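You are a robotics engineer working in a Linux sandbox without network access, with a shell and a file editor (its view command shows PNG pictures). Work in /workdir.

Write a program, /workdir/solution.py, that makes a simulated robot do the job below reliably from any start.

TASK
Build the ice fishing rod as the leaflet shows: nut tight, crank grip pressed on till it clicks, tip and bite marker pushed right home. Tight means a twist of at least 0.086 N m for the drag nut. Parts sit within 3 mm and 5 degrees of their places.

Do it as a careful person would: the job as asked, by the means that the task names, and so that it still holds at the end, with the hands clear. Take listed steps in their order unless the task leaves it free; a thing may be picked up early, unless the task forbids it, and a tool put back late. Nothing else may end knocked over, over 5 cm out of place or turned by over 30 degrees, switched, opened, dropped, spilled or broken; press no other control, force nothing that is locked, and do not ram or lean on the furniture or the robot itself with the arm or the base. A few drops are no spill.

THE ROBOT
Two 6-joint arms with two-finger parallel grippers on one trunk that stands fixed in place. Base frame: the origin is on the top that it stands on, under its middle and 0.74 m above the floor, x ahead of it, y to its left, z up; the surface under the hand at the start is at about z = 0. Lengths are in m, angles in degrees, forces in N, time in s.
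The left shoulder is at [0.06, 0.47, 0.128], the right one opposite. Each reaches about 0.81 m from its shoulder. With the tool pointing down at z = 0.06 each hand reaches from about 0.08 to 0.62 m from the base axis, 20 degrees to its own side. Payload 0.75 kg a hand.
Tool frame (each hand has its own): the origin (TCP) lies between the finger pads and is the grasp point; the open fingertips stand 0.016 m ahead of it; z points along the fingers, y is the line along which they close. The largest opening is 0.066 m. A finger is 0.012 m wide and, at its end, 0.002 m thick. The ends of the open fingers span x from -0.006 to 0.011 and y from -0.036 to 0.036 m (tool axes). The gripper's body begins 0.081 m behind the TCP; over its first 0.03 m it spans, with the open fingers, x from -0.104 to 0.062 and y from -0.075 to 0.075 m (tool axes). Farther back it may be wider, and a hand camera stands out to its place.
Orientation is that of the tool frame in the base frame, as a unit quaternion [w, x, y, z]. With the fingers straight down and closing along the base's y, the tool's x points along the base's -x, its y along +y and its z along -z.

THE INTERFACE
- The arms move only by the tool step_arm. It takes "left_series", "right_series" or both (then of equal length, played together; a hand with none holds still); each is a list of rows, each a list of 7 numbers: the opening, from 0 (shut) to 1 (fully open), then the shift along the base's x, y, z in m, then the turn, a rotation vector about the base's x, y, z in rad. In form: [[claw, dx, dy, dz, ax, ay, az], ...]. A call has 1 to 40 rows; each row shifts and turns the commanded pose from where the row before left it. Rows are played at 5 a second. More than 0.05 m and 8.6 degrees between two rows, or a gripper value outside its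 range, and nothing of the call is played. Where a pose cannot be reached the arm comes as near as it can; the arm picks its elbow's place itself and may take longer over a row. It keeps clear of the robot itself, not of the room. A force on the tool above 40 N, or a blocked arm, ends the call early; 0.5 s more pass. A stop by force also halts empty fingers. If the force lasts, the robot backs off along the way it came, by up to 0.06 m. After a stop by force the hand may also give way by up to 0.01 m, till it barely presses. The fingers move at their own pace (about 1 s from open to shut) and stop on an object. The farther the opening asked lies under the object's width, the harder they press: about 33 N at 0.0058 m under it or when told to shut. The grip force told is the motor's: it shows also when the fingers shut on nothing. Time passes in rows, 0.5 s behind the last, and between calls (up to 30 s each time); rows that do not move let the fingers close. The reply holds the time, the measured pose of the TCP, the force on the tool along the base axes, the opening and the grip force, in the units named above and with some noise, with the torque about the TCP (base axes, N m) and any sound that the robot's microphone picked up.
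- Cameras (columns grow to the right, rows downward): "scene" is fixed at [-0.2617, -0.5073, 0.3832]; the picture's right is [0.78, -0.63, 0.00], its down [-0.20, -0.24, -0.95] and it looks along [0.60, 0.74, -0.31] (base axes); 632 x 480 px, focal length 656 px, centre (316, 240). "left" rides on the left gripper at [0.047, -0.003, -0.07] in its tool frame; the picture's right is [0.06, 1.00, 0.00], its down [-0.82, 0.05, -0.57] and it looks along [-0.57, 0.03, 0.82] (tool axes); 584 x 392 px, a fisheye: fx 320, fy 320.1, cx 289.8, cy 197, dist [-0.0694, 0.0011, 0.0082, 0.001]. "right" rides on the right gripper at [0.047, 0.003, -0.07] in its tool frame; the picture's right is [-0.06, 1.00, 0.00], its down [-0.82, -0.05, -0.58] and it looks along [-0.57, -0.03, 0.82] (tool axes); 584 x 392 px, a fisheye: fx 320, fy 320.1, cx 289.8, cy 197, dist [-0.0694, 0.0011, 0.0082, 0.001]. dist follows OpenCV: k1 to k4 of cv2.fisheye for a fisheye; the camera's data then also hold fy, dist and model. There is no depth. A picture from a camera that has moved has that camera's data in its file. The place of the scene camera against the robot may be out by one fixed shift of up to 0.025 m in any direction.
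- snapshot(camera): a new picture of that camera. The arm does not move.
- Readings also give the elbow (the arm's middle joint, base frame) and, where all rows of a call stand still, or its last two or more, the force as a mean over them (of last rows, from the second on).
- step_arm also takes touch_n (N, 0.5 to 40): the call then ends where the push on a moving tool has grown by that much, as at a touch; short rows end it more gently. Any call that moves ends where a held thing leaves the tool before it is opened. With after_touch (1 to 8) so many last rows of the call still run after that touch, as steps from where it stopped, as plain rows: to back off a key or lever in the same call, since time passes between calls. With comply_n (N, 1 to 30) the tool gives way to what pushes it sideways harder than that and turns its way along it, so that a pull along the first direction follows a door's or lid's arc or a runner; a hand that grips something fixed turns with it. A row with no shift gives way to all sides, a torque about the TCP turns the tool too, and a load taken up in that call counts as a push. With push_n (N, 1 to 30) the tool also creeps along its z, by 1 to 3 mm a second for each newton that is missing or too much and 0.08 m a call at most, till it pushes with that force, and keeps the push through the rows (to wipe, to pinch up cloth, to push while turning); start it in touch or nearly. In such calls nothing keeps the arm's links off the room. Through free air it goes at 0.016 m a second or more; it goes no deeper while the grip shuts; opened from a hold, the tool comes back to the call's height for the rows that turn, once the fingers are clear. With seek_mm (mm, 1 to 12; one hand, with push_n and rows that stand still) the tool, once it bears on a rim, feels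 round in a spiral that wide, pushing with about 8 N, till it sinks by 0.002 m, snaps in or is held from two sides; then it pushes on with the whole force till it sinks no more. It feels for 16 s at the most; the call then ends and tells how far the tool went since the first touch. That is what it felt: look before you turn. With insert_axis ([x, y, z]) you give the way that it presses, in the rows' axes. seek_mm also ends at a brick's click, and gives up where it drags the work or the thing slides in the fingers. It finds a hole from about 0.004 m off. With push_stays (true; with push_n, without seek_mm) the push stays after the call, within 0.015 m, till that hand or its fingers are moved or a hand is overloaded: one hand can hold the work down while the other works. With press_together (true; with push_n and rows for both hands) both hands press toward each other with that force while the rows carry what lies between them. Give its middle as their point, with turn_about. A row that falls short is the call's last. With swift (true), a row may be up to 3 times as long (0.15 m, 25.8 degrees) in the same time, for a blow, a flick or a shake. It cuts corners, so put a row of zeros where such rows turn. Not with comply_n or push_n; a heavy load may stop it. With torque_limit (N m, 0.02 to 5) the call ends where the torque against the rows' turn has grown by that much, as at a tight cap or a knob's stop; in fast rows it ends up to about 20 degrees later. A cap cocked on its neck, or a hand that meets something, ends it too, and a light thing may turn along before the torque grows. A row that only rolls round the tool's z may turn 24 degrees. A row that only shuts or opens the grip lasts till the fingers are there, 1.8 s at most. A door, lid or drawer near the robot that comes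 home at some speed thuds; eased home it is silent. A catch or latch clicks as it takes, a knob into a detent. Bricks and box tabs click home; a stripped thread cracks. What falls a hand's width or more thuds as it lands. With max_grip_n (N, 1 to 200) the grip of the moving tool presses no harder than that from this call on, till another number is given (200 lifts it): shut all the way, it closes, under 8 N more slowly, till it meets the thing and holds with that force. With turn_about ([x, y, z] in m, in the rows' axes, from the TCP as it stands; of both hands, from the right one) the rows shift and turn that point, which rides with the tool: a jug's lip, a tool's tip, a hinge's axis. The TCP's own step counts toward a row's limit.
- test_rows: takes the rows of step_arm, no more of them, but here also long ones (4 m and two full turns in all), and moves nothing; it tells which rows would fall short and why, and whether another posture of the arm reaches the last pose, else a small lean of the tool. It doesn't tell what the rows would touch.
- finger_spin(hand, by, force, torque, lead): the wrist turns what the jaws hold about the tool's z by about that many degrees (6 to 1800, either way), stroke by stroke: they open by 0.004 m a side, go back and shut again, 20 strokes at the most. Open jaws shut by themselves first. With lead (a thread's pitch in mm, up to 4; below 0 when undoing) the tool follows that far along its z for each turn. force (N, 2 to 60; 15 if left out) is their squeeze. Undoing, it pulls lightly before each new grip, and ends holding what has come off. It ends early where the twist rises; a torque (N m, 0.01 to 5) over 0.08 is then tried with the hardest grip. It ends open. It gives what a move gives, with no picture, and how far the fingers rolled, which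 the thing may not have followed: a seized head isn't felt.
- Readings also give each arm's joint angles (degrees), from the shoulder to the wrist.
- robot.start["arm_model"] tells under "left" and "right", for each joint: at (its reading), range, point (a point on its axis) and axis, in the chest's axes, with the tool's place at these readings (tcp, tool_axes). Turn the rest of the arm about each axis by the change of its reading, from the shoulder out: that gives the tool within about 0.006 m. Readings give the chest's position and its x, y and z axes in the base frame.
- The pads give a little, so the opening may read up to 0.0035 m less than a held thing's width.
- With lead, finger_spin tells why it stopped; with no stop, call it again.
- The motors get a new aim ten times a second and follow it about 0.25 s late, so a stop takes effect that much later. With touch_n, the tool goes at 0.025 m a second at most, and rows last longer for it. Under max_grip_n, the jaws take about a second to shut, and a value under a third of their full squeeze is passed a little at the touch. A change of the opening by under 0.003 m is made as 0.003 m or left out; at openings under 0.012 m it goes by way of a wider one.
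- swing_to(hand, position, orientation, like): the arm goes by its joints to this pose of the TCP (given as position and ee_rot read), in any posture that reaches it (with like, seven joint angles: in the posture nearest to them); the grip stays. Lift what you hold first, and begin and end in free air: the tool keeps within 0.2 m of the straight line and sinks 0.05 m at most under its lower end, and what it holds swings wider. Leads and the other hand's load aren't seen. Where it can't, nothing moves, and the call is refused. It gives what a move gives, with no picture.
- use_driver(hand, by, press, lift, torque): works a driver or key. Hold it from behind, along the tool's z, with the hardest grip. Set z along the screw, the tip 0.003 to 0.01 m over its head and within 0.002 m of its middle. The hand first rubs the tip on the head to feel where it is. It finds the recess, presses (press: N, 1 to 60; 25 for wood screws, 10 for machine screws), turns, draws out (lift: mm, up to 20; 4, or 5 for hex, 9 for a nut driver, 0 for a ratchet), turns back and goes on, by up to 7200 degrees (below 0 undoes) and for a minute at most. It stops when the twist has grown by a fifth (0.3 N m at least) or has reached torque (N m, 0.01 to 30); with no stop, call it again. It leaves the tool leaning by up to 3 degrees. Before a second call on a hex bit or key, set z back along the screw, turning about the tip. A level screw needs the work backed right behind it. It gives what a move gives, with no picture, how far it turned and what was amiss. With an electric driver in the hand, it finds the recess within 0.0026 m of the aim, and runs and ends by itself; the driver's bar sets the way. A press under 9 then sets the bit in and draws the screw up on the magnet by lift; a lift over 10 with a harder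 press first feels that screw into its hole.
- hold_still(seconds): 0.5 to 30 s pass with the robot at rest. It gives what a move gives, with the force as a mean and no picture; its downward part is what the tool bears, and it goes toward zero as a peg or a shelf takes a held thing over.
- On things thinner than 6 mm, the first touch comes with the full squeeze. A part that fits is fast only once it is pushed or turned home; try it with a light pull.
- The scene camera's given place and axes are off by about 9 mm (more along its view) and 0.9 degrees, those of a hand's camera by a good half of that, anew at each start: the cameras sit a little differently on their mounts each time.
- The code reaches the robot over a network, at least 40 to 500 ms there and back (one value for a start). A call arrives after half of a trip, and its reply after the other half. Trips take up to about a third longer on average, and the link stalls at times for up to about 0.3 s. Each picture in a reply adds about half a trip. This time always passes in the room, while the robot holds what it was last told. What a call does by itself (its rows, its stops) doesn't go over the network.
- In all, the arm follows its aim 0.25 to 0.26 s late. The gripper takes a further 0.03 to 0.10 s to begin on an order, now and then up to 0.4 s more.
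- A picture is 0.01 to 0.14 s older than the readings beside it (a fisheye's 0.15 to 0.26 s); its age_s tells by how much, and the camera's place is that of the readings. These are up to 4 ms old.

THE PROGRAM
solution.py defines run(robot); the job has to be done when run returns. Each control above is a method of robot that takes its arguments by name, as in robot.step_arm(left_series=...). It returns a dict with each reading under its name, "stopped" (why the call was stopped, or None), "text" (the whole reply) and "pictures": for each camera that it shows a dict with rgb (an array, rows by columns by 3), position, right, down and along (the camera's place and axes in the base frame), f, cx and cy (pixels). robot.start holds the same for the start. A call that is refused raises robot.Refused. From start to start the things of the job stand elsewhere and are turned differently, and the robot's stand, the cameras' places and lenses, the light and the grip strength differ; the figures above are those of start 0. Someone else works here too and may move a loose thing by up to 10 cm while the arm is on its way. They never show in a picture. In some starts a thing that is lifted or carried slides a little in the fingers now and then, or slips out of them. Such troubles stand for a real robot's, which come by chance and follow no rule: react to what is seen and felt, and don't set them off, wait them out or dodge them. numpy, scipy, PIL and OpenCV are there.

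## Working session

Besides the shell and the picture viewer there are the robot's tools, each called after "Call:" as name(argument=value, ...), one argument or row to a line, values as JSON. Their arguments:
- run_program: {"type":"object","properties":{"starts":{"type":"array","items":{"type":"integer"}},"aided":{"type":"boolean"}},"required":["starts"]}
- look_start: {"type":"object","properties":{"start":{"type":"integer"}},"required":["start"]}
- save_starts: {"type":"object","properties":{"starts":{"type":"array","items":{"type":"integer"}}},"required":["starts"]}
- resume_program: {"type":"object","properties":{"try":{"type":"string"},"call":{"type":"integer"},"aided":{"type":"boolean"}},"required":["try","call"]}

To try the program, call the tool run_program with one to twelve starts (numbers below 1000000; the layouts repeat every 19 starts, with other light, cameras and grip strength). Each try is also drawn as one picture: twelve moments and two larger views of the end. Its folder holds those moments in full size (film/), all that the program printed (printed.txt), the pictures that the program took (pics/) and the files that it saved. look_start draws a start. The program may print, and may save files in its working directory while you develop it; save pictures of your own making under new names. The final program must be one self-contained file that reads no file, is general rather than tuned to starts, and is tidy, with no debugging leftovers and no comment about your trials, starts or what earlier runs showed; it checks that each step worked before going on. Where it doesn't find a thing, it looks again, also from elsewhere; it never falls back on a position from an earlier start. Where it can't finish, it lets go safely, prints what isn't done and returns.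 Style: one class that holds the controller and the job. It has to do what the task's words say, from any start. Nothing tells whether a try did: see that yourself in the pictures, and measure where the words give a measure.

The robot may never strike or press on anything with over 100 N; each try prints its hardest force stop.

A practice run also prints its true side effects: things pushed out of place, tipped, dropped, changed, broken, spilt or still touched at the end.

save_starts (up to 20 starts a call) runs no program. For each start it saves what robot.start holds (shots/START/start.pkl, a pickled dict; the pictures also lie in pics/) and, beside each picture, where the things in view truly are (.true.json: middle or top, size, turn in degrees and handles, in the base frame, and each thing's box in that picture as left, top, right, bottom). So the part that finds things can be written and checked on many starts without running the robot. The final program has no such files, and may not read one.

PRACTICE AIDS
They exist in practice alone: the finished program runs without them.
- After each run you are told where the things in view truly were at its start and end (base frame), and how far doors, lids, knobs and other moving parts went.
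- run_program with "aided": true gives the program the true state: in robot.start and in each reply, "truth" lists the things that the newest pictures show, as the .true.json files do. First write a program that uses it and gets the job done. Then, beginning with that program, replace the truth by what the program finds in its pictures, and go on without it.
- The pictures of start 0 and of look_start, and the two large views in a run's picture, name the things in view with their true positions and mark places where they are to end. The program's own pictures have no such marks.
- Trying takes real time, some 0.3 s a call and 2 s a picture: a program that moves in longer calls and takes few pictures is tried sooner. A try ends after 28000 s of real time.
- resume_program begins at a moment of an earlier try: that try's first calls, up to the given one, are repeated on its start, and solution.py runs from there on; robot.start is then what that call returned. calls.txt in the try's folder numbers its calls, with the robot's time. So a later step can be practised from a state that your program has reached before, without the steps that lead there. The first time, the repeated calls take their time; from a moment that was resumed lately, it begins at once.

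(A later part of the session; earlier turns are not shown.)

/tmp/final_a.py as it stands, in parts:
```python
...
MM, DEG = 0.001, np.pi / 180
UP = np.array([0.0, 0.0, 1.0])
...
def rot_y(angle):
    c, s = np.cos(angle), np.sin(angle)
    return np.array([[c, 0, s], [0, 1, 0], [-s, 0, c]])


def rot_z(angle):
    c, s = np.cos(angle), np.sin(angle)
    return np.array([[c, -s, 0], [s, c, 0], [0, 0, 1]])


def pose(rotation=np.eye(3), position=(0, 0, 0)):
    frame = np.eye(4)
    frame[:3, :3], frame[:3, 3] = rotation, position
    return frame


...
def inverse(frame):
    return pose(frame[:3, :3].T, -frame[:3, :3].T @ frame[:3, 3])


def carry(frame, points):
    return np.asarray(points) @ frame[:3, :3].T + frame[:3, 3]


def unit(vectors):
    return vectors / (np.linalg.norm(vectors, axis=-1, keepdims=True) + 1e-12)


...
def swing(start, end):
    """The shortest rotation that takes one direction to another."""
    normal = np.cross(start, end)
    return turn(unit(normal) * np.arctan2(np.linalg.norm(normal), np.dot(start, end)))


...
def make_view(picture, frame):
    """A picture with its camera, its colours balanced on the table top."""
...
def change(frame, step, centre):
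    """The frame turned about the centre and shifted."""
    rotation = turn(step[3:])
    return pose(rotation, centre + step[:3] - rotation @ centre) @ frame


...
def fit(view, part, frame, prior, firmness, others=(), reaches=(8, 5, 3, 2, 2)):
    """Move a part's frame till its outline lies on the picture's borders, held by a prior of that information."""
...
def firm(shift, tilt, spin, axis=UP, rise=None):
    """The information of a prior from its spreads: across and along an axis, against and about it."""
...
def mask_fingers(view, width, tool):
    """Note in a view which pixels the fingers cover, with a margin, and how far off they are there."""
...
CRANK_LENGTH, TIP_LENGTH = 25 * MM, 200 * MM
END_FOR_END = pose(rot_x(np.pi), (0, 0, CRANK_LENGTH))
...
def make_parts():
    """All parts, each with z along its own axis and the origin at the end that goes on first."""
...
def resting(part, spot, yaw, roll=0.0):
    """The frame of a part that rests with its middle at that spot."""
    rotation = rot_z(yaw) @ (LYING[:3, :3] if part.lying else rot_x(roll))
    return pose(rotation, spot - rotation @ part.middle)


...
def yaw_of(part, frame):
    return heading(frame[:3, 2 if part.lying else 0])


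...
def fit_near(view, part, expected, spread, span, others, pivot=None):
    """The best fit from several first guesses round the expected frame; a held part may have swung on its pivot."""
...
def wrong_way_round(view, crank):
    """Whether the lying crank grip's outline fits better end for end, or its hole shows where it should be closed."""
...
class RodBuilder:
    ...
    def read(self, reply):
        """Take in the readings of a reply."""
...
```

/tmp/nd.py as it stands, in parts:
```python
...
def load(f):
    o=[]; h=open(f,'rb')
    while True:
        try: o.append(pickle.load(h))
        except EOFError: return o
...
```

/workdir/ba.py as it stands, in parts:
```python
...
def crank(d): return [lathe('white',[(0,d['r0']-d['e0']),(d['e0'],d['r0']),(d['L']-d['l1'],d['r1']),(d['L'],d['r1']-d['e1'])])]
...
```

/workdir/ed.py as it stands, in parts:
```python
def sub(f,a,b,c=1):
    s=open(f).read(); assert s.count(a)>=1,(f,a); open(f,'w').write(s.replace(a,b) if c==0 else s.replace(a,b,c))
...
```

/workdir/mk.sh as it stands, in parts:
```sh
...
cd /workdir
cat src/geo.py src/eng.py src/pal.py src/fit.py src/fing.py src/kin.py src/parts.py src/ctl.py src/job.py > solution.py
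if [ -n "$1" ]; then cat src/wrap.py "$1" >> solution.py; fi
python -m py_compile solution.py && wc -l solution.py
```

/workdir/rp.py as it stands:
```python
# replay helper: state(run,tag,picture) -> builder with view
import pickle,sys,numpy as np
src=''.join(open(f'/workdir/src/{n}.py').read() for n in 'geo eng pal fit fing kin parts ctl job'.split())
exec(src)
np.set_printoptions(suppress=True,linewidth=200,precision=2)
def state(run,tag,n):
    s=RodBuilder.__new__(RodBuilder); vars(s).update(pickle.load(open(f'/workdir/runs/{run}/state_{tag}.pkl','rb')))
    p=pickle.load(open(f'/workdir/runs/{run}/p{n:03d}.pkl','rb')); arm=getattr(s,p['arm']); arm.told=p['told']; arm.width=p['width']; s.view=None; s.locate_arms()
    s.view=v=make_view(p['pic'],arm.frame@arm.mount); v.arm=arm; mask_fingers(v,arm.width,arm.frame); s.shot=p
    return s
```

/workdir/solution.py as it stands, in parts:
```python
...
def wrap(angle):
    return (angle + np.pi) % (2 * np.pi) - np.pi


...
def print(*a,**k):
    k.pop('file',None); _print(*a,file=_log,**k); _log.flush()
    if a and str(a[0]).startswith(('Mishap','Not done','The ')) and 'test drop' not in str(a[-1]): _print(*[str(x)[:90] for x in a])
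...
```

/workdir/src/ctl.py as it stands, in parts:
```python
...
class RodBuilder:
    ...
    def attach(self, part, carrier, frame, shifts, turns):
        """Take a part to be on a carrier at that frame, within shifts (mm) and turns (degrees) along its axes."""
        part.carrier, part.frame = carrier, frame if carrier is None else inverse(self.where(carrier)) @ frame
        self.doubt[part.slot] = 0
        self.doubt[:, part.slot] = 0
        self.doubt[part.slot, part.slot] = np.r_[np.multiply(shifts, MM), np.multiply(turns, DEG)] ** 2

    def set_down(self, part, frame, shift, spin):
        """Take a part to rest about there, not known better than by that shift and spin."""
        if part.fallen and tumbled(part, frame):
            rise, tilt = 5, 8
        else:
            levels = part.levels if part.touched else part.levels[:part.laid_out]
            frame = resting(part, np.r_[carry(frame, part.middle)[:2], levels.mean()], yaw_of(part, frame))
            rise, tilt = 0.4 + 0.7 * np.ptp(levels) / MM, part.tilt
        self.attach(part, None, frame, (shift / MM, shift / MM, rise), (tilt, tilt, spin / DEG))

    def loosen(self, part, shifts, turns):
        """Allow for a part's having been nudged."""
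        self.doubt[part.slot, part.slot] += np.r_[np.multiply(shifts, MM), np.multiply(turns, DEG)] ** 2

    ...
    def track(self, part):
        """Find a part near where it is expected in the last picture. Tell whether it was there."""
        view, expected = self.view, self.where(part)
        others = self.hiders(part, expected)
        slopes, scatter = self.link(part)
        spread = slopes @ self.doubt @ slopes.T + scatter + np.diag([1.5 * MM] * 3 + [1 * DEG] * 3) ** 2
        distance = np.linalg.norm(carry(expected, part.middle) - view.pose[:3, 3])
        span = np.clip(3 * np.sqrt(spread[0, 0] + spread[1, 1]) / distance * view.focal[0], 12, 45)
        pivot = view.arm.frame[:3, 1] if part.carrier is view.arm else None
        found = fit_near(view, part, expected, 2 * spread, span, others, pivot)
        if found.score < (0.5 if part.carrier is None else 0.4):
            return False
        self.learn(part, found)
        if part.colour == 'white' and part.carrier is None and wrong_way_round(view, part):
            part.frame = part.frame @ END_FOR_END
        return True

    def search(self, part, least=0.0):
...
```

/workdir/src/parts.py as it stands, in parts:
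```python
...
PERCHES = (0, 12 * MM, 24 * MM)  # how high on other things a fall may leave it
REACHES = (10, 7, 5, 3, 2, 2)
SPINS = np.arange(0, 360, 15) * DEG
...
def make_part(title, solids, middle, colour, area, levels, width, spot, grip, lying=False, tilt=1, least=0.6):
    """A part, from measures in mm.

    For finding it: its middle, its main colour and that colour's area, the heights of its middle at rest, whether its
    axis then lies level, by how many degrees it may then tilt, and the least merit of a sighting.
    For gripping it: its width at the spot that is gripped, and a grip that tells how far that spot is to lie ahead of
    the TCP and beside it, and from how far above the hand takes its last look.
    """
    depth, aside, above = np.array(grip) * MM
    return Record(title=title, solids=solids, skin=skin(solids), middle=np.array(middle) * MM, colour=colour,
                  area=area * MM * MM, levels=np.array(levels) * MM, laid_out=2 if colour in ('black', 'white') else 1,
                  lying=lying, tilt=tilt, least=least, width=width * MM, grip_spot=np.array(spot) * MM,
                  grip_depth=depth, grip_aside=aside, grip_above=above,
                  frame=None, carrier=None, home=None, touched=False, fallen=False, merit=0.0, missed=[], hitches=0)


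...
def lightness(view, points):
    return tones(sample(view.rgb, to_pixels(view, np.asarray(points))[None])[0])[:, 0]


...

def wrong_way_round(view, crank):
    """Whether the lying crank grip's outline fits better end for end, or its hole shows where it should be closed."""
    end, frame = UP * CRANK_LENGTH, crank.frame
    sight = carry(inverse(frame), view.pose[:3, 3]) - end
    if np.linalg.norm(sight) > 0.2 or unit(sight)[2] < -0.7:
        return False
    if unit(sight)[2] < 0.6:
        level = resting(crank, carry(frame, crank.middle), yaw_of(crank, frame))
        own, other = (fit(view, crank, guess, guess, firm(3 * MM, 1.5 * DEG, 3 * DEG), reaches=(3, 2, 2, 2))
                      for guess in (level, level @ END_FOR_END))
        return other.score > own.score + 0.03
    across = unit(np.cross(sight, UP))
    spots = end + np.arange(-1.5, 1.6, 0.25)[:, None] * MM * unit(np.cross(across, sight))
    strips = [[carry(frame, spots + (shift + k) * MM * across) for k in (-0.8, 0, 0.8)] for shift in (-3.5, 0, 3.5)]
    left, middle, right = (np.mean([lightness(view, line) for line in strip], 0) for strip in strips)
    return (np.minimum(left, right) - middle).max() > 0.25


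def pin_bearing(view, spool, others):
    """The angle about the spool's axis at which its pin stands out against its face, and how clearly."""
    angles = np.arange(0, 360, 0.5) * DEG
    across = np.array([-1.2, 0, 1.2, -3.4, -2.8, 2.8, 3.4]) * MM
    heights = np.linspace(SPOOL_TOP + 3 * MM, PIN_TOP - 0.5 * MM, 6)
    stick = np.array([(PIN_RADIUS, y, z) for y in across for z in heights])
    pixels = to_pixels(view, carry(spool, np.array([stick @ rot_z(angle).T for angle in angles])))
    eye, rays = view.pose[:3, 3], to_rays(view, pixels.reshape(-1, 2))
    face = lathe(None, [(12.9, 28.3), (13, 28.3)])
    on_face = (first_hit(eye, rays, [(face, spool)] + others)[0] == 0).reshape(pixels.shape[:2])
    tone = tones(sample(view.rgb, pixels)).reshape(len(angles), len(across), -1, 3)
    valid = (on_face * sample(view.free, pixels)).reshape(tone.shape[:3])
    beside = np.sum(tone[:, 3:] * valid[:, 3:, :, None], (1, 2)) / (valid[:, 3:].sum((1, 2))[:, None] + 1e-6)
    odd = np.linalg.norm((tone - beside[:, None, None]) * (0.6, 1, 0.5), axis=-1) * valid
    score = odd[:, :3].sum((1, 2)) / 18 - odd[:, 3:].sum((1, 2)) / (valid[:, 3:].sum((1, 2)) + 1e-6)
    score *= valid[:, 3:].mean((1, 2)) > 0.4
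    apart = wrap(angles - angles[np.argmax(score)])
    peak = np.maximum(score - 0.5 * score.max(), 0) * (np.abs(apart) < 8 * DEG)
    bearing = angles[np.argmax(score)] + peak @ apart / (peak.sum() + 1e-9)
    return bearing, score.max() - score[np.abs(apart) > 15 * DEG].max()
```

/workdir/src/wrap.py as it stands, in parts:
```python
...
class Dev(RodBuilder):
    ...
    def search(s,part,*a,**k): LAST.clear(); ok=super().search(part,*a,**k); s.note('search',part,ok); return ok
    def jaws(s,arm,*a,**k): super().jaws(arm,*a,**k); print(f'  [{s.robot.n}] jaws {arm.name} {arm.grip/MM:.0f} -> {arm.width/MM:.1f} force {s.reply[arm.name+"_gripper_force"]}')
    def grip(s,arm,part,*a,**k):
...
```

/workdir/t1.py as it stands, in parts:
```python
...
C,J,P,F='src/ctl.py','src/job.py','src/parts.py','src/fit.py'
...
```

View /tmp/a.png

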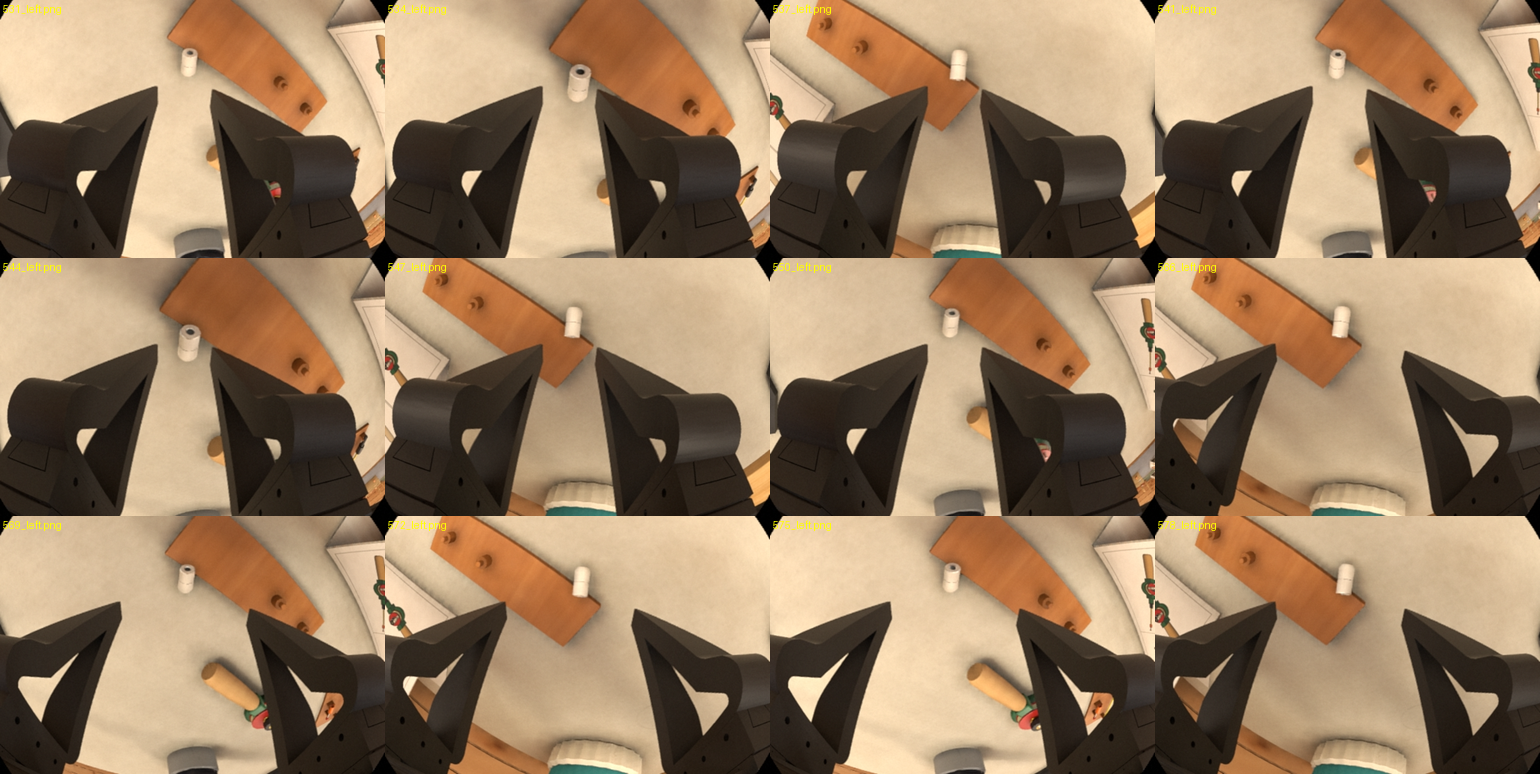

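```bash
cd /workdir && cat wdir.py; ls runs | sed 's/_start.*//' | uniq | tail -30 | tr '\n' ' '; du -sh runs
```

```text
import sys,glob,os,re; sys.path.insert(0,'/workdir')
from rp import *
P=make_parts(); C=P['crank']
def info(view, crank):
    eye = carry(inverse(crank), view.pose[:3, 3])
    end = UP * CRANK_LENGTH * (eye[2] > 0)
    sight = unit(eye - end)
    across = unit(np.cross(sight, UP))
    spots = np.array([end + MM * (a * across + b * np.cross(across, sight)) for a in (-0.6, 0, 0.6) for b in np.arange(-1.5, 1.6, 0.25)])
    left, middle, right = (np.mean([lightness(view, carry(crank, spots + k * MM * across)) for k in shifts], 0)
                           for shifts in ((-3.8, -3.2), (-0.8, 0, 0.8), (3.2, 3.8)))
    return sight[2], np.linalg.norm(eye - end), (np.minimum(left, right) - middle).max()
FL=pose(rot_x(np.pi),(0,0,CRANK_LENGTH))
data=[]
for d in sorted(glob.glob('runs/03[2379]_start*')+glob.glob('runs/04*_start*')):
    if not os.path.exists(d+'/log.txt'): continue
    L=open(d+'/log.txt').read()
    if 'checkpoint crank' not in L or 'checkpoint nut' not in L: continue
    seg=L[L.index('checkpoint nut'):L.index('checkpoint crank')]
    if 'search crank' in seg: seg=seg[seg.rindex('search crank'):]
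    ns=[int(x) for x in re.findall(r'p(\d+) track crank',seg)]
    ps=[pickle.load(open(f'{d}/p{n:03d}.pkl','rb')) for n in sorted(set(ns))]
    ps=[p for p in ps if 'crank' in p['frames']]
    wrong=False; rows=[]
    for i in range(len(ps)-2,-1,-1):
        p,q=ps[i],ps[i+1]; f,g=p['frames']['crank'],q['frames']['crank']
        if p['holds']!='crank' and abs(f[2,2])<0.5:
            if f[:3,2]@g[:3,2]<-0.5: wrong=not wrong
            rows.append((d[5:],p['n'],p['pic'],p['tool'],p['mount'],p['width'],f@FL if wrong else f))
    data+=rows[::-1]
pickle.dump(data,open('/tmp/cranks.pkl','wb')); print(len(data))
out=[]
for d,n,pic,tool,mount,w,f in data:
    v=make_view(pic,tool@mount); mask_fingers(v,w,tool)
    sp=np.linalg.inv(firm(5*MM,5*DEG,5*DEG,rise=3*MM))
    a=fit_near(v,C,f,sp,25,())
    if a.score<0.5: continue
    g=resting(C,carry(a.frame,C.middle),yaw_of(C,a.frame)); fm=firm(3*MM,1.5*DEG,3*DEG,rise=3*MM)
    s=[fit(v,C,h,h,fm,(),(3,2,2,2)).score for h in (g,g@FL)]
    i=info(v,a.frame); j=info(v,a.frame@FL)
    out.append((d,n,*i,j[2],s[0]-s[1]))
pickle.dump(out,open('/tmp/wdir.pkl','wb'))
A=np.array([o[2:] for o in out])
for lo,hi in ((0,.11),(.11,.14),(.14,.2)):
    m=(A[:,1]>lo)&(A[:,1]<hi)&(abs(A[:,0])<.6); print(lo,hi,m.sum(),np.percentile(A[m,4],[0,2,5,10,25,50,75]).round(3))
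print('closed end toward camera: dark'); 
for lo,hi in ((.15,.3),(.3,.6),(.6,1)):
    m=(A[:,0]>lo)&(A[:,0]<hi)&(A[:,1]<.22); print(lo,hi,m.sum(),np.percentile(A[m,2],[50,90,98,100]))
    m=(-A[:,0]>lo)&(-A[:,0]<hi)&(A[:,1]<.22); print('  open',m.sum(),m.any() and np.percentile(A[m,3],[0,10,25,50]))
031 032 033 034 035 036 037 038 039 040 041 042 043 044 045 046 047 048 052 053 054 055 056 057 058 059 061 062 063 064 12G	runs
```

```bash
cd /workdir && cp /tmp/final_a.py solution.py && cp -r src src_final_a && cat > wd2.py <<'E'
import sys,glob,os,re,json; sys.path.insert(0,'/workdir')
from rp import *
from PIL import Image
P=make_parts(); C=P['crank']
p=pickle.load(open('runs/064_start155/p051.pkl','rb')); t=p['truth']['crank grip']; print(t)
for n in (51,52,53,54):
    q=pickle.load(open(f'runs/064_start155/p{n:03d}.pkl','rb')); print(n,q['frames']['crank'][:3,2])
axis=rot_z(t['yaw']*DEG)@rot_y(t['tilt']*DEG)@UP; print(axis)
axis=axis*np.sign(-axis[0]); axis[2]=-abs(axis[2])
true=pose(swing(UP,axis),np.array(t['centre'])-axis*0.0125)
for n in (521,524,528,531,534,537,541,544,547,550,566,569,572,575,578,582):
    j=json.load(open(f'runs/063_start155/pics/{n}_left.json')); j['rgb']=np.array(Image.open(f'runs/063_start155/pics/{n}_left.png').convert('RGB'))
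    v=make_view(j,pose(Rotation.from_matrix(np.array([j[k] for k in('right','down','along')]).T).as_matrix(),j['position']))
    a=fit_near(v,C,true,np.linalg.inv(firm(10*MM,3*DEG,4*DEG,rise=8*MM)),45,())
    C.frame=a.frame; sight=carry(inverse(a.frame),v.pose[:3,3])-UP*CRANK_LENGTH
    lev=resting(C,carry(a.frame,C.middle),yaw_of(C,a.frame)); fm=firm(3*MM,1.5*DEG,3*DEG)
    s=[fit(v,C,h,h,fm,(),(3,2,2,2)).score for h in (lev,lev@END_FOR_END,a.frame,a.frame@END_FOR_END)]
    w=wrong_way_round(v,C); C.frame=a.frame@END_FOR_END; w2=wrong_way_round(v,C)
    print(n,f'{a.score:.2f} sight {unit(sight)[2]:.2f} d {np.linalg.norm(sight):.3f}',np.array(s),'flips right one:',w,' flips wrong one:',w2)
E
python wd2.py
```

```text
{'name': 'crank grip', 'centre': [0.282, 0.223, 0.01], 'size': [0.013, 0.013, 0.025], 'yaw': -168.0, 'tilt': 117, 'foot_top_z': [-0.002, 0.023]}
51 [ 0.88  0.47 -0.02]
52 [0.87 0.5  0.01]
53 [ 0.86  0.5  -0.01]
54 [ 0.86  0.51 -0.01]
[-0.87 -0.19 -0.45]
521 0.93 sight -0.15 d 0.178 [0.71 0.76 0.93 0.85] flips right one: True  flips wrong one: False
524 0.90 sight -0.14 d 0.132 [0.67 0.73 0.91 0.77] flips right one: True  flips wrong one: False
528 0.26 sight -0.06 d 0.108 [0.38 0.31 0.27 0.32] flips right one: False  flips wrong one: True
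531 0.96 sight -0.79 d 0.189 [0.62 0.65 0.96 0.86] flips right one: False  flips wrong one: True
534 0.96 sight -0.84 d 0.141 [0.57 0.61 0.96 0.8 ] flips right one: False  flips wrong one: True
537 0.88 sight -0.17 d 0.182 [0.7  0.78 0.88 0.83] flips right one: True  flips wrong one: False
541 0.95 sight -0.78 d 0.186 [0.64 0.67 0.96 0.86] flips right one: False  flips wrong one: True
544 0.96 sight -0.85 d 0.143 [0.48 0.63 0.96 0.79] flips right one: False  flips wrong one: True
547 0.94 sight -0.25 d 0.181 [0.76 0.82 0.95 0.82] flips right one: True  flips wrong one: False
550 0.96 sight -0.77 d 0.188 [0.68 0.67 0.96 0.85] flips right one: False  flips wrong one: True
566 0.94 sight -0.23 d 0.177 [0.77 0.82 0.94 0.82] flips right one: True  flips wrong one: False
569 0.96 sight -0.78 d 0.187 [0.66 0.68 0.96 0.87] flips right one: False  flips wrong one: True
572 0.91 sight -0.26 d 0.184 [0.75 0.83 0.91 0.8 ] flips right one: True  flips wrong one: False
575 0.96 sight -0.78 d 0.183 [0.6  0.62 0.95 0.86] flips right one: False  flips wrong one: True
578 0.92 sight -0.23 d 0.179 [0.74 0.79 0.92 0.82] flips right one: True  flips wrong one: False
582 0.96 sight -0.77 d 0.183 [0.65 0.68 0.96 0.8 ] flips right one: False  flips wrong one: True
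```

```bash
cd /workdir && cat > wd3.py <<'E'
import sys,glob,os,re; sys.path.insert(0,'/workdir')
from rp import *
from multiprocessing import Pool
P=make_parts(); C=P['crank']; FL=END_FOR_END
def rows_of(d):
    if not os.path.exists(d+'/log.txt'): return []
    L=open(d+'/log.txt').read()
    if 'checkpoint crank' not in L or 'checkpoint nut' not in L: return []
    seg=L[L.index('checkpoint nut'):L.index('checkpoint crank')]
    for key in ('search crank','DROP crank'):
        if key in seg: seg=seg[seg.rindex(key):]
    ns=[int(x) for x in re.findall(r'p(\d+) track crank',seg)]
    ps=[pickle.load(open(f'{d}/p{n:03d}.pkl','rb')) for n in sorted(set(ns)) if os.path.exists(f'{d}/p{n:03d}.pkl')]
    ps=[p for p in ps if 'crank' in p['frames']]
    wrong=False; out=[]
    for i in range(len(ps)-2,-1,-1):
        p,q=ps[i],ps[i+1]; f,g=p['frames']['crank'],q['frames']['crank']
        if p['holds']=='crank' or abs(f[2,2])>0.5: continue
        if f[:3,2]@g[:3,2]<-0.5: wrong=not wrong
        f=f@FL if wrong else f
        v=make_view(p['pic'],p['tool']@p['mount']); mask_fingers(v,p['width'],p['tool'])
        a=fit_near(v,C,f,np.linalg.inv(firm(5*MM,5*DEG,5*DEG,rise=3*MM)),25,())
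        if a.score<0.5: continue
        g=resting(C,carry(a.frame,C.middle),yaw_of(C,a.frame)); fm=firm(3*MM,1.5*DEG,3*DEG)
        s=[]
        for end in (np.eye(4),FL):
            for t in (0,-27,27):
                h=change(g,np.r_[0,0,0,g[:3,1]*t*DEG],carry(g,C.middle))@end
                s.append(fit(v,C,h,h,fm,(),(3,2,2,2)).score)
        sg=[carry(inverse(h),v.pose[:3,3])-UP*CRANK_LENGTH for h in (a.frame,a.frame@FL)]
        t=p['truth'].get('crank grip',{}).get('tilt',-1)
        out.append((d[5:],p['n'],t,np.linalg.norm(sg[0]),unit(sg[0])[2],unit(sg[1])[2],a.score,*s))
    return out[::-1]
ds=sorted(glob.glob('runs/03[2379]_start*')+glob.glob('runs/0[456]*_start*'))
with Pool(2) as pool: out=sum(pool.map(rows_of,ds),[])
pickle.dump(out,open('/tmp/wd3.pkl','wb')); print(len(out))
E
OMP_NUM_THREADS=1 timeout 560 python wd3.py; python - <<'E'
import pickle,numpy as np
np.set_printoptions(suppress=True,precision=2,linewidth=200)
o=pickle.load(open('/tmp/wd3.pkl','rb')); A=np.array([x[2:] for x in o])
til=(abs(A[:,0]-90)>8)&(A[:,0]>=0); near=A[:,1]<0.2
print('tilted',til.sum())
for x in o:
    if abs(x[2]-90)>8 and x[2]>=0: print(x[0],x[1],np.array(x[2:]))
m=~til&near&(A[:,2]>-.7)&(A[:,2]<.6); S=A[:,5:]
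m2=~til&near&(A[:,3]>-.7)&(A[:,3]<.6)
for pen in (9,0.1,0.06,0.03,0):
    R=S-np.array([0,pen,pen]*2); d=R[:,:3].max(1)-R[:,3:].max(1)
    print(pen,'level: false flips',(d[m]<-.03).sum(),'/',m.sum(),'true flips',(d[m2]>.03).sum(),'/',m2.sum(),' tilted: wrong',(d[til&near]<-.03).sum(),'right',(d[til&near]>.03).sum(),'/',(til&near).sum())
g=S[:,1:3].max(1)-S[:,0]; print('tilt gain level',np.percentile(g[~til&near],[50,90,95,99,100]),'tilted',np.percentile(g[til&near],[0,10,25,50,75]))
E
```

```text
603
tilted 17
054_start79 51 [117.     0.17  -0.11  -0.04   0.94   0.74   0.57   0.94   0.81   0.8    0.88]
054_start79 52 [117.     0.18  -0.73   0.66   0.92   0.58   0.48   0.92   0.65   0.47   0.77]
054_start79 53 [117.     0.14  -0.79   0.71   0.89   0.4    0.34   0.93   0.41   0.32   0.76]
054_start79 54 [117.     0.17   0.06  -0.2    0.87   0.81   0.69   0.95   0.82   0.82   0.83]
054_start79 55 [117.     0.13  -0.02  -0.17   0.84   0.72   0.55   0.94   0.73   0.75   0.83]
054_start79 56 [117.     0.11  -0.01  -0.22   0.87   0.69   0.61   0.92   0.67   0.54   0.76]
064_start155 51 [117.     0.18  -0.36   0.23   0.7    0.7    0.59   0.9    0.63   0.62   0.61]
064_start155 52 [117.     0.14  -0.84   0.77   0.95   0.59   0.47   0.94   0.62   0.58   0.77]
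064_start155 53 [117.     0.13  -0.87   0.81   0.93   0.47   0.48   0.92   0.47   0.53   0.62]
064_start22 55 [118.     0.16  -0.03  -0.12   0.82   0.66   0.67   0.85   0.7    0.83   0.78]
064_start22 56 [118.     0.16   0.06  -0.21   0.89   0.77   0.61   0.94   0.8    0.82   0.86]
064_start22 57 [118.     0.12   0.03  -0.23   0.86   0.66   0.51   0.92   0.77   0.74   0.79]
064_start22 58 [118.     0.1   -0.    -0.24   0.87   0.63   0.54   0.91   0.67   0.69   0.75]
064_start3 79 [117.     0.17  -0.05  -0.09   0.9    0.7    0.65   0.81   0.75   0.83   0.77]
064_start3 80 [117.     0.18  -0.75   0.67   0.96   0.63   0.36   0.95   0.67   0.34   0.79]
064_start3 81 [117.     0.14  -0.84   0.76   0.93   0.3    0.26   0.94   0.33   0.26   0.73]
064_start3 82 [117.     0.12  -0.87   0.8    0.94   0.26   0.23   0.93   0.27   0.23   0.6 ]
9 level: false flips 5 / 428 true flips 382 / 430  tilted: wrong 8 right 1 / 17
0.1 level: false flips 5 / 428 true flips 382 / 430  tilted: wrong 1 right 14 / 17
0.06 level: false flips 5 / 428 true flips 381 / 430  tilted: wrong 0 right 15 / 17
0.03 level: false flips 5 / 428 true flips 385 / 430  tilted: wrong 0 right 15 / 17
0 level: false flips 5 / 428 true flips 379 / 430  tilted: wrong 0 right 15 / 17
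tilt gain level [-0.13 -0.03  0.01  0.07  0.19] tilted [0.11 0.16 0.2  0.26 0.34]
```

```bash
cd /workdir && python - <<'E'
import pickle,numpy as np
np.set_printoptions(suppress=True,precision=2,linewidth=200)
o=pickle.load(open('/tmp/wd3.pkl','rb')); A=np.array([x[2:] for x in o]); S=A[:,5:]
til=(abs(A[:,0]-90)>8)&(A[:,0]>=0); near=A[:,1]<0.2
g=S[:,1:3].max(1)-S[:,0]
R=S-np.array([0,.045,.045]*2); d=R[:,:3].max(1)-R[:,3:].max(1)
for lo,hi in((-1,-.7),(-.7,-.3),(-.3,.3),(.3,.6),(.6,1)):
    m=~til&near&(A[:,2]>lo)&(A[:,2]<=hi)
    print(lo,hi,m.sum(),'tilt gain >.075:',(g[m]>.075).sum(),'>.1',(g[m]>.1).sum(),'false flips',(d[m]<-.03).sum())
for x,gg,dd,t,n in zip(o,g,d,til,near):
    if n and not t and (gg>.06 or dd<-.03): print(x[0],x[1],np.array(x[2:]))
E
```

```text
-1 -0.7 12 tilt gain >.075: 2 >.1 2 false flips 0
-0.7 -0.3 130 tilt gain >.075: 1 >.1 1 false flips 1
-0.3 0.3 223 tilt gain >.075: 2 >.1 0 false flips 4
0.3 0.6 75 tilt gain >.075: 0 >.1 0 false flips 0
0.6 1 146 tilt gain >.075: 0 >.1 0 false flips 0
032_start15 60 [88.    0.17 -0.24  0.09  0.8   0.78  0.67  0.86  0.8   0.78  0.68]
037_start40 55 [88.    0.19 -0.34  0.22  0.84  0.82  0.72  0.89  0.76  0.7   0.71]
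048_start59 57 [88.    0.19  0.12 -0.25  0.85  0.79  0.56  0.8   0.84  0.68  0.72]
048_start59 59 [88.    0.17  0.06 -0.2   0.84  0.76  0.59  0.77  0.82  0.71  0.75]
052_start59 64 [88.    0.19 -0.55  0.44  0.59  0.57  0.56  0.7   0.49  0.55  0.51]
052_start66 55 [89.    0.18 -0.4   0.27  0.79  0.79  0.66  0.85  0.75  0.69  0.63]
052_start68 59 [89.    0.1  -0.42  0.19  0.68  0.68  0.6   0.6   0.71  0.63  0.51]
052_start71 65 [89.    0.18 -0.9   0.86  0.81  0.62  0.45  0.8   0.45  0.46  0.61]
052_start71 66 [89.    0.13 -0.93  0.9   0.78  0.59  0.37  0.75  0.45  0.43  0.57]
052_start72 55 [88.    0.17 -0.16  0.02  0.81  0.75  0.68  0.85  0.71  0.69  0.69]
054_start62 59 [88.    0.18  0.11 -0.24  0.85  0.78  0.62  0.81  0.84  0.67  0.76]
054_start81 65 [88.    0.18  0.1  -0.24  0.89  0.79  0.64  0.83  0.84  0.69  0.71]
056_start84 107 [88.    0.19 -0.11 -0.02  0.82  0.79  0.77  0.85  0.77  0.83  0.72]
```

```bash
cd /workdir && cat ed.py && python - <<'E'
from ed import *
s=open('src/parts.py').read()
a=s.index('def wrong_way_round('); b=s.index('def pin_bearing(')
new='''def hole_shows(view, crank):
    """Whether the crank grip's hole is seen where its closed end should be."""
    end = UP * CRANK_LENGTH
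    sight = unit(carry(inverse(crank), view.pose[:3, 3]) - end)
    across = unit(np.cross(sight, UP))
    spots = end + np.arange(-1.5, 1.6, 0.25)[:, None] * MM * np.cross(across, sight)
    strips = [[carry(crank, spots + (shift + k) * MM * across) for k in (-0.8, 0, 0.8)] for shift in (-3.5, 0, 3.5)]
    left, middle, right = (np.mean([lightness(view, line) for line in strip], 0) for strip in strips)
    return sight[2] > 0.6 and (np.minimum(left, right) - middle).max() > 0.25


def other_lie(view, crank):
    """The loose crank grip's frame if it clearly lies otherwise than thought, end for end or at another slope."""
    def alike(found):
        return found.frame[:3, 2] @ crank.frame[:3, 2] > np.cos(15 * DEG)

    def rating(found):
        return found.score - 0.1 * abs(found.frame[2, 2]) + crank.benefit * alike(found) - hole_shows(view, found.frame)

    if hole_shows(view, crank.frame):
        return crank.frame @ END_FOR_END
    middle = carry(crank.frame, crank.middle)
    level = resting(crank, middle, yaw_of(crank, crank.frame))
    guesses = [change(level, np.r_[0, 0, 0, slope * level[:3, 1]], middle) @ ends
               for slope in PROPPED for ends in (np.eye(4), END_FOR_END)]
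    best = max((fit(view, crank, guess, guess, firm(3 * MM, 1.5 * DEG, 3 * DEG), reaches=(3, 2, 2, 2))
                for guess in guesses), key=rating)
    return None if alike(best) else best.frame


'''
open('src/parts.py','w').write(s[:a]+new+s[b:])
sub('src/parts.py',"REACHES = (10,","PROPPED = np.array([0, -27, 27]) * DEG  # how the crank grip slopes, also with an end on a board\nREACHES = (10,")
sub('src/parts.py',"""grip_depth=depth, grip_aside=aside, grip_above=above,
                  frame=None, carrier=None, home=None, touched=False, fallen=False, merit=0.0, missed=[], hitches=0)""",
"""grip_depth=depth, grip_aside=aside, grip_above=above, frame=None, carrier=None, home=None,
                  touched=False, fallen=False, merit=0.0, benefit=0.0, missed=[], hitches=0)""")
sub('src/ctl.py',"""        if part.colour == 'white' and part.carrier is None and wrong_way_round(view, part):
            part.frame = part.frame @ END_FOR_END
        return True
""","""        if part is self.parts['crank'] and part.carrier is None and distance < 0.2:
            self.review_lie(part)
        return True

    def review_lie(self, crank):
        \"\"\"Think again how the crank grip lies. Each change of mind doubles the benefit of the doubt against the next.\"\"\"
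        frame = other_lie(self.view, crank)
        if frame is not None:
            crank.frame, crank.benefit = frame, 2 * crank.benefit
            self.loosen(crank, (1, 1, 2), (4, 4, 4))
""")
sub('src/ctl.py',"""        self.attach(part, None, frame, (shift / MM, shift / MM, rise), (tilt, tilt, spin / DEG))
""","""        self.attach(part, None, frame, (shift / MM, shift / MM, rise), (tilt, tilt, spin / DEG))
        part.benefit = 0.03
""")
sub('src/wrap.py',"    def jaws(s,arm,","""    def review_lie(s,c):
        b=c.frame; super().review_lie(c); print('    lie',(b[:3,2]*100).round(),*(('CHANGED',(c.frame[:3,2]*100).round()) if c.frame is not b else ()))
    def jaws(s,arm,""")
E
./mk.sh && awk 'length>120' solution.py; python lint.py; ./mk.sh exp/all.py; python -c "print([3+19*k for k in range(53,65)])"
```

```text
def sub(f,a,b,c=1):
    s=open(f).read(); assert s.count(a)>=1,(f,a); open(f,'w').write(s.replace(a,b) if c==0 else s.replace(a,b,c))
def between(f,a,b,new):
    s=open(f).read(); i=s.index(a); j=s.index(b,i+1) if b else len(s); open(f,'w').write(s[:i]+new+s[j:])
2026 solution.py
        """Think again how the crank grip lies. Each change of mind doubles the benefit of the doubt against the next."""
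unused def run
unused def __init__
undefined {'mishap'}
attrs never read {None}
2124 solution.py
[1010, 1029, 1048, 1067, 1086, 1105, 1124, 1143, 1162, 1181, 1200, 1219]
```

```bash
cd /workdir && python - <<'E'
from ed import *
sub('src/ctl.py',"Think again how the crank grip lies. Each change of mind doubles the benefit of the doubt against the next.","Think again how the crank grip lies. Each change of mind doubles the margin that the next one needs.")
for f in ('src/ctl.py','src/parts.py'): sub(f,'benefit','margin',0)
E
grep -n "\.margin\b\|margin=" src/*.py; ./mk.sh && awk 'length>120' solution.py; ./mk.sh exp/all.py
```

```text
src/ctl.py:362:        part.margin = 0.03
src/ctl.py:395:            crank.frame, crank.margin = frame, 2 * crank.margin
src/parts.py:49:                  touched=False, fallen=False, merit=0.0, margin=0.0, missed=[], hitches=0)
src/parts.py:265:        return found.score - 0.1 * abs(found.frame[2, 2]) + crank.margin * alike(found) - hole_shows(view, found.frame)
2026 solution.py
2124 solution.py
```

Call:
run_program(
  starts=[155,1010,1029,1048,1067,1086,1105,1124],
  aided=true,
)

```text
start 155: the program ran to its end; ended at 871 s after 683 calls; force stops 0; side effects: none; picture: runs/065_start155/film.png
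truly, at the start (base frame, m): rod handle middle [0.177, 0.062, 0.02], turned -116.0 degrees; cork washer middle [0.32, 0.135, 0.02], turned -90.0 degrees; red line spool middle [0.125, -0.239, 0.012], turned -177.0 degrees; brass washer middle [0.32, 0.08, 0.019], turned -90.0 degrees; yellow rod tip middle [0.281, -0.23, 0.02], turned -126.0 degrees; bite marker middle [0.252, -0.195, 0.02], turned -126.0 degrees; drag nut middle [0.394, 0.202, 0.007], turned -44.0 degrees; crank grip middle [0.282, 0.222, 0.01], turned -165.0 degrees; tip rest middle [0.272, -0.204, 0.011], turned -126.0 degrees; leaflet middle [0.518, -0.079, 0.133], turned -87.0 degrees; parts board middle [0.32, 0.15, 0.012], turned -90.0 degrees; woolly hat middle [0.521, 0.448, 0.093], turned -75.0 degrees
truly, at the end (base frame, m): rod handle middle [0.191, 0.026, 0.02], turned -99.0 degrees; red line spool middle [0.187, -0.006, 0.023], turned -20.0 degrees; brass washer middle [0.187, -0.006, 0.026], turned 104.0 degrees; yellow rod tip middle [0.161, -0.158, 0.013], turned -99.0 degrees; bite marker middle [0.143, -0.267, 0.011], turned -100.0 degrees; drag nut middle [0.186, -0.006, 0.034], turned 55.0 degrees; crank grip middle [0.208, -0.014, 0.038], turned -36.0 degrees; woolly hat middle [0.521, 0.448, 0.093], turned -75.0 degrees; tip rest middle [0.272, -0.204, 0.011], turned -126.0 degrees; parts board middle [0.318, 0.151, 0.012], turned -90.0 degrees; ice fishing lure middle [0.53, -0.6, 0.006], turned -88.0 degrees; ice fishing lure middle [0.57, -0.52, 0.006], turned -101.0 degrees
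The rod is built.

start 1010: the program ran to its end; ended at 882 s after 608 calls; force stops 0; side effects: none; picture: runs/065_start1010/film.png
truly, at the start (base frame, m): rod handle middle [0.177, 0.062, 0.02], turned -116.0 degrees; cork washer middle [0.32, 0.135, 0.02], turned -90.0 degrees; red line spool middle [0.125, -0.239, 0.012], turned -177.0 degrees; brass washer middle [0.32, 0.08, 0.019], turned -90.0 degrees; yellow rod tip middle [0.281, -0.23, 0.02], turned -126.0 degrees; bite marker middle [0.252, -0.195, 0.02], turned -126.0 degrees; drag nut middle [0.394, 0.202, 0.007], turned -44.0 degrees; crank grip middle [0.282, 0.222, 0.01], turned -165.0 degrees; parts board middle [0.32, 0.15, 0.012], turned -90.0 degrees; leaflet middle [0.518, -0.079, 0.133], turned -87.0 degrees; tip rest middle [0.272, -0.204, 0.011], turned -126.0 degrees; woolly hat middle [0.521, 0.448, 0.093], turned -75.0 degrees
truly, at the end (base frame, m): rod handle middle [0.189, 0.026, 0.02], turned -101.0 degrees; red line spool middle [0.183, -0.007, 0.023], turned -93.0 degrees; brass washer middle [0.183, -0.007, 0.026], turned 5.0 degrees; yellow rod tip middle [0.153, -0.156, 0.013], turned -101.0 degrees; bite marker middle [0.131, -0.265, 0.011], turned -101.0 degrees; drag nut middle [0.183, -0.006, 0.034], turned 53.0 degrees; crank grip middle [0.182, -0.029, 0.038], turned -47.0 degrees; tip rest middle [0.272, -0.205, 0.011], turned -126.0 degrees; parts board middle [0.322, 0.147, 0.012], turned -90.0 degrees; ice fishing lure middle [0.53, -0.6, 0.006], turned -88.0 degrees; ice fishing lure middle [0.57, -0.52, 0.006], turned -101.0 degrees
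The rod is built.

start 1029: the program ran to its end; ended at 1048 s after 644 calls; force stops 0; side effects: none; picture: runs/065_start1029/film.png
truly, at the start (base frame, m): rod handle middle [0.177, 0.062, 0.02], turned -116.0 degrees; cork washer middle [0.32, 0.135, 0.02], turned -90.0 degrees; red line spool middle [0.125, -0.239, 0.012], turned -177.0 degrees; brass washer middle [0.32, 0.08, 0.019], turned -90.0 degrees; yellow rod tip middle [0.281, -0.23, 0.02], turned -126.0 degrees; bite marker middle [0.252, -0.195, 0.02], turned -126.0 degrees; drag nut middle [0.394, 0.202, 0.007], turned -44.0 degrees; crank grip middle [0.282, 0.222, 0.01], turned -165.0 degrees; parts board middle [0.32, 0.15, 0.012], turned -90.0 degrees; tip rest middle [0.272, -0.204, 0.011], turned -126.0 degrees; leaflet middle [0.518, -0.079, 0.133], turned -87.0 degrees; woolly hat middle [0.521, 0.448, 0.093], turned -75.0 degrees
truly, at the end (base frame, m): rod handle middle [0.196, 0.031, 0.02], turned -101.0 degrees; red line spool middle [0.189, -0.002, 0.023], turned -93.0 degrees; brass washer middle [0.19, -0.002, 0.026], turned -64.0 degrees; yellow rod tip middle [0.16, -0.152, 0.013], turned -101.0 degrees; bite marker middle [0.138, -0.261, 0.011], turned -101.0 degrees; drag nut middle [0.189, -0.002, 0.034], turned 41.0 degrees; crank grip middle [0.188, -0.024, 0.038], turned -98.0 degrees; tip rest middle [0.273, -0.205, 0.011], turned -126.0 degrees; parts board middle [0.318, 0.154, 0.012], turned -90.0 degrees; ice fishing lure middle [0.53, -0.6, 0.006], turned -88.0 degrees; ice fishing lure middle [0.57, -0.52, 0.006], turned -101.0 degrees
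The rod is built.

start 1048: the program ran to its end; ended at 914 s after 657 calls; force stops 0; side effects: none; picture: runs/065_start1048/film.png
truly, at the start (base frame, m): rod handle middle [0.177, 0.062, 0.02], turned -116.0 degrees; cork washer middle [0.32, 0.135, 0.02], turned -90.0 degrees; red line spool middle [0.125, -0.239, 0.012], turned -177.0 degrees; brass washer middle [0.32, 0.08, 0.019], turned -90.0 degrees; yellow rod tip middle [0.281, -0.23, 0.02], turned -126.0 degrees; bite marker middle [0.252, -0.195, 0.02], turned -126.0 degrees; drag nut middle [0.394, 0.202, 0.007], turned -44.0 degrees; crank grip middle [0.282, 0.222, 0.01], turned -165.0 degrees; parts board middle [0.32, 0.15, 0.012], turned -90.0 degrees; tip rest middle [0.272, -0.204, 0.011], turned -126.0 degrees; leaflet middle [0.518, -0.079, 0.133], turned -87.0 degrees; woolly hat middle [0.521, 0.448, 0.093], turned -75.0 degrees
truly, at the end (base frame, m): rod handle middle [0.197, 0.048, 0.02], turned -100.0 degrees; red line spool middle [0.192, 0.016, 0.023], turned -15.0 degrees; brass washer middle [0.192, 0.016, 0.026], turned 98.0 degrees; yellow rod tip middle [0.164, -0.135, 0.013], turned -100.0 degrees; bite marker middle [0.144, -0.244, 0.011], turned -101.0 degrees; drag nut middle [0.191, 0.016, 0.034], turned 34.0 degrees; crank grip middle [0.213, 0.01, 0.038], turned -137.0 degrees; woolly hat middle [0.521, 0.448, 0.093], turned -75.0 degrees; tip rest middle [0.272, -0.205, 0.011], turned -126.0 degrees; parts board middle [0.349, 0.144, 0.012], turned -111.0 degrees; ice fishing lure middle [0.53, -0.6, 0.006], turned -88.0 degrees; ice fishing lure middle [0.57, -0.52, 0.006], turned -101.0 degrees
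The rod is built.

start 1067: the program ran to its end; ended at 1154 s after 712 calls; force stops 0; side effects: none; picture: runs/065_start1067/film.png
truly, at the start (base frame, m): rod handle middle [0.177, 0.062, 0.02], turned -116.0 degrees; cork washer middle [0.32, 0.135, 0.02], turned -90.0 degrees; red line spool middle [0.125, -0.239, 0.012], turned -177.0 degrees; brass washer middle [0.32, 0.08, 0.019], turned -90.0 degrees; yellow rod tip middle [0.281, -0.23, 0.02], turned -126.0 degrees; bite marker middle [0.252, -0.195, 0.02], turned -126.0 degrees; drag nut middle [0.394, 0.202, 0.007], turned -44.0 degrees; crank grip middle [0.282, 0.222, 0.01], turned -165.0 degrees; parts board middle [0.32, 0.15, 0.012], turned -90.0 degrees; tip rest middle [0.272, -0.204, 0.011], turned -126.0 degrees; leaflet middle [0.518, -0.079, 0.133], turned -87.0 degrees; woolly hat middle [0.521, 0.448, 0.093], turned -75.0 degrees
truly, at the end (base frame, m): rod handle middle [0.201, 0.04, 0.02], turned -102.0 degrees; red line spool middle [0.194, 0.007, 0.023], turned -16.0 degrees; brass washer middle [0.194, 0.007, 0.026], turned -43.0 degrees; yellow rod tip middle [0.161, -0.142, 0.013], turned -102.0 degrees; bite marker middle [0.137, -0.25, 0.011], turned -102.0 degrees; drag nut middle [0.194, 0.008, 0.034], turned 46.0 degrees; crank grip middle [0.216, 0.001, 0.038], turned -90.0 degrees; tip rest middle [0.273, -0.205, 0.011], turned -126.0 degrees; parts board middle [0.32, 0.15, 0.012], turned -90.0 degrees; ice fishing lure middle [0.53, -0.6, 0.006], turned -88.0 degrees; ice fishing lure middle [0.57, -0.52, 0.006], turned -101.0 degrees
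The rod is built.

start 1086: the program ran to its end; ended at 862 s after 567 calls; force stops 0; side effects: none; picture: runs/065_start1086/film.png
truly, at the start (base frame, m): rod handle middle [0.177, 0.062, 0.02], turned -116.0 degrees; cork washer middle [0.32, 0.135, 0.02], turned -90.0 degrees; red line spool middle [0.125, -0.239, 0.012], turned -177.0 degrees; brass washer middle [0.32, 0.08, 0.019], turned -90.0 degrees; yellow rod tip middle [0.281, -0.23, 0.02], turned -126.0 degrees; bite marker middle [0.252, -0.195, 0.02], turned -126.0 degrees; drag nut middle [0.394, 0.202, 0.007], turned -44.0 degrees; crank grip middle [0.282, 0.222, 0.01], turned -165.0 degrees; parts board middle [0.32, 0.15, 0.012], turned -90.0 degrees; tip rest middle [0.272, -0.204, 0.011], turned -126.0 degrees; leaflet middle [0.518, -0.079, 0.133], turned -87.0 degrees; woolly hat middle [0.521, 0.448, 0.093], turned -75.0 degrees
truly, at the end (base frame, m): rod handle middle [0.192, 0.025, 0.02], turned -102.0 degrees; red line spool middle [0.184, -0.007, 0.023], turned -102.0 degrees; brass washer middle [0.183, -0.006, 0.026], turned 52.0 degrees; yellow rod tip middle [0.152, -0.157, 0.013], turned -102.0 degrees; bite marker middle [0.128, -0.265, 0.011], turned -103.0 degrees; drag nut middle [0.185, -0.007, 0.034], turned -111.0 degrees; crank grip middle [0.179, -0.029, 0.038], turned -156.0 degrees; tip rest middle [0.272, -0.205, 0.011], turned -126.0 degrees; woolly hat middle [0.521, 0.448, 0.093], turned -75.0 degrees; parts board middle [0.319, 0.151, 0.012], turned -90.0 degrees; ice fishing lure middle [0.53, -0.6, 0.006], turned -88.0 degrees; ice fishing lure middle [0.57, -0.52, 0.006], turned -101.0 degrees
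The rod is built.

start 1105: the program ran to its end; ended at 1070 s after 758 calls; force stops 0; side effects: none; picture: runs/065_start1105/film.png
truly, at the start (base frame, m): rod handle middle [0.177, 0.062, 0.02], turned -116.0 degrees; cork washer middle [0.32, 0.135, 0.02], turned -90.0 degrees; red line spool middle [0.125, -0.239, 0.012], turned -177.0 degrees; brass washer middle [0.32, 0.08, 0.019], turned -90.0 degrees; yellow rod tip middle [0.281, -0.23, 0.02], turned -126.0 degrees; bite marker middle [0.252, -0.195, 0.02], turned -126.0 degrees; drag nut middle [0.394, 0.202, 0.007], turned -44.0 degrees; crank grip middle [0.282, 0.222, 0.01], turned -165.0 degrees; parts board middle [0.32, 0.15, 0.012], turned -90.0 degrees; leaflet middle [0.518, -0.079, 0.133], turned -87.0 degrees; tip rest middle [0.272, -0.204, 0.011], turned -126.0 degrees; woolly hat middle [0.521, 0.448, 0.093], turned -75.0 degrees; ice fishing lure middle [0.57, -0.52, 0.006], turned -101.0 degrees
truly, at the end (base frame, m): rod handle middle [0.2, 0.049, 0.02], turned -101.0 degrees; red line spool middle [0.194, 0.017, 0.023], turned -107.0 degrees; brass washer middle [0.194, 0.016, 0.026], turned -51.0 degrees; yellow rod tip middle [0.281, -0.23, 0.02], turned -126.0 degrees; bite marker middle [0.252, -0.195, 0.02], turned -126.0 degrees; drag nut middle [0.103, -0.354, 0.012], turned 64.0 degrees; crank grip middle [0.282, 0.222, 0.01], turned -165.0 degrees; tip rest middle [0.272, -0.204, 0.011], turned -126.0 degrees; woolly hat middle [0.521, 0.448, 0.093], turned -75.0 degrees; parts board middle [0.32, 0.15, 0.012], turned -90.0 degrees; ice fishing lure middle [0.53, -0.6, 0.006], turned -88.0 degrees; ice fishing lure middle [0.57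, -0.52, 0.006], turned -101.0 degrees
Mishap: stopped in row 4 (right hand): the held thing left the tool; the commanded pose is now the
Mishap: the fingers did not close on the nut
Mishap: not found: drag nut
Mishap: not found: drag nut
Mishap: not found: drag nut
Mishap: not found: drag nut
Mishap: not found: drag nut
Mishap: not found: drag nut
Mishap: not found: drag nut
Not done: drag nut, crank grip, tip, bite marker

start 1124: the program ran to its end; ended at 927 s after 704 calls; force stops 0; side effects: none; picture: runs/065_start1124/film.png
truly, at the start (base frame, m): rod handle middle [0.177, 0.062, 0.02], turned -116.0 degrees; cork washer middle [0.32, 0.135, 0.02], turned -90.0 degrees; red line spool middle [0.125, -0.239, 0.012], turned -177.0 degrees; brass washer middle [0.32, 0.08, 0.019], turned -90.0 degrees; yellow rod tip middle [0.281, -0.23, 0.02], turned -126.0 degrees; bite marker middle [0.252, -0.195, 0.02], turned -126.0 degrees; drag nut middle [0.394, 0.202, 0.007], turned -44.0 degrees; crank grip middle [0.282, 0.222, 0.01], turned -165.0 degrees; tip rest middle [0.272, -0.204, 0.011], turned -126.0 degrees; parts board middle [0.32, 0.15, 0.012], turned -90.0 degrees; leaflet middle [0.518, -0.079, 0.133], turned -87.0 degrees; woolly hat middle [0.521, 0.448, 0.093], turned -75.0 degrees
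truly, at the end (base frame, m): rod handle middle [0.193, 0.03, 0.02], turned -97.0 degrees; red line spool middle [0.189, -0.002, 0.023], turned 4.0 degrees; brass washer middle [0.189, -0.002, 0.026], turned 136.0 degrees; yellow rod tip middle [0.17, -0.154, 0.013], turned -97.0 degrees; bite marker middle [0.156, -0.264, 0.011], turned -98.0 degrees; drag nut middle [0.189, -0.002, 0.034], turned 44.0 degrees; crank grip middle [0.212, 0.0, 0.038], turned 112.0 degrees; tip rest middle [0.273, -0.205, 0.011], turned -126.0 degrees; woolly hat middle [0.521, 0.448, 0.093], turned -75.0 degrees; parts board middle [0.325, 0.151, 0.012], turned -93.0 degrees; ice fishing lure middle [0.53, -0.6, 0.006], turned -88.0 degrees; ice fishing lure middle [0.57, -0.52, 0.006], turned -101.0 degrees
The rod is built.
```

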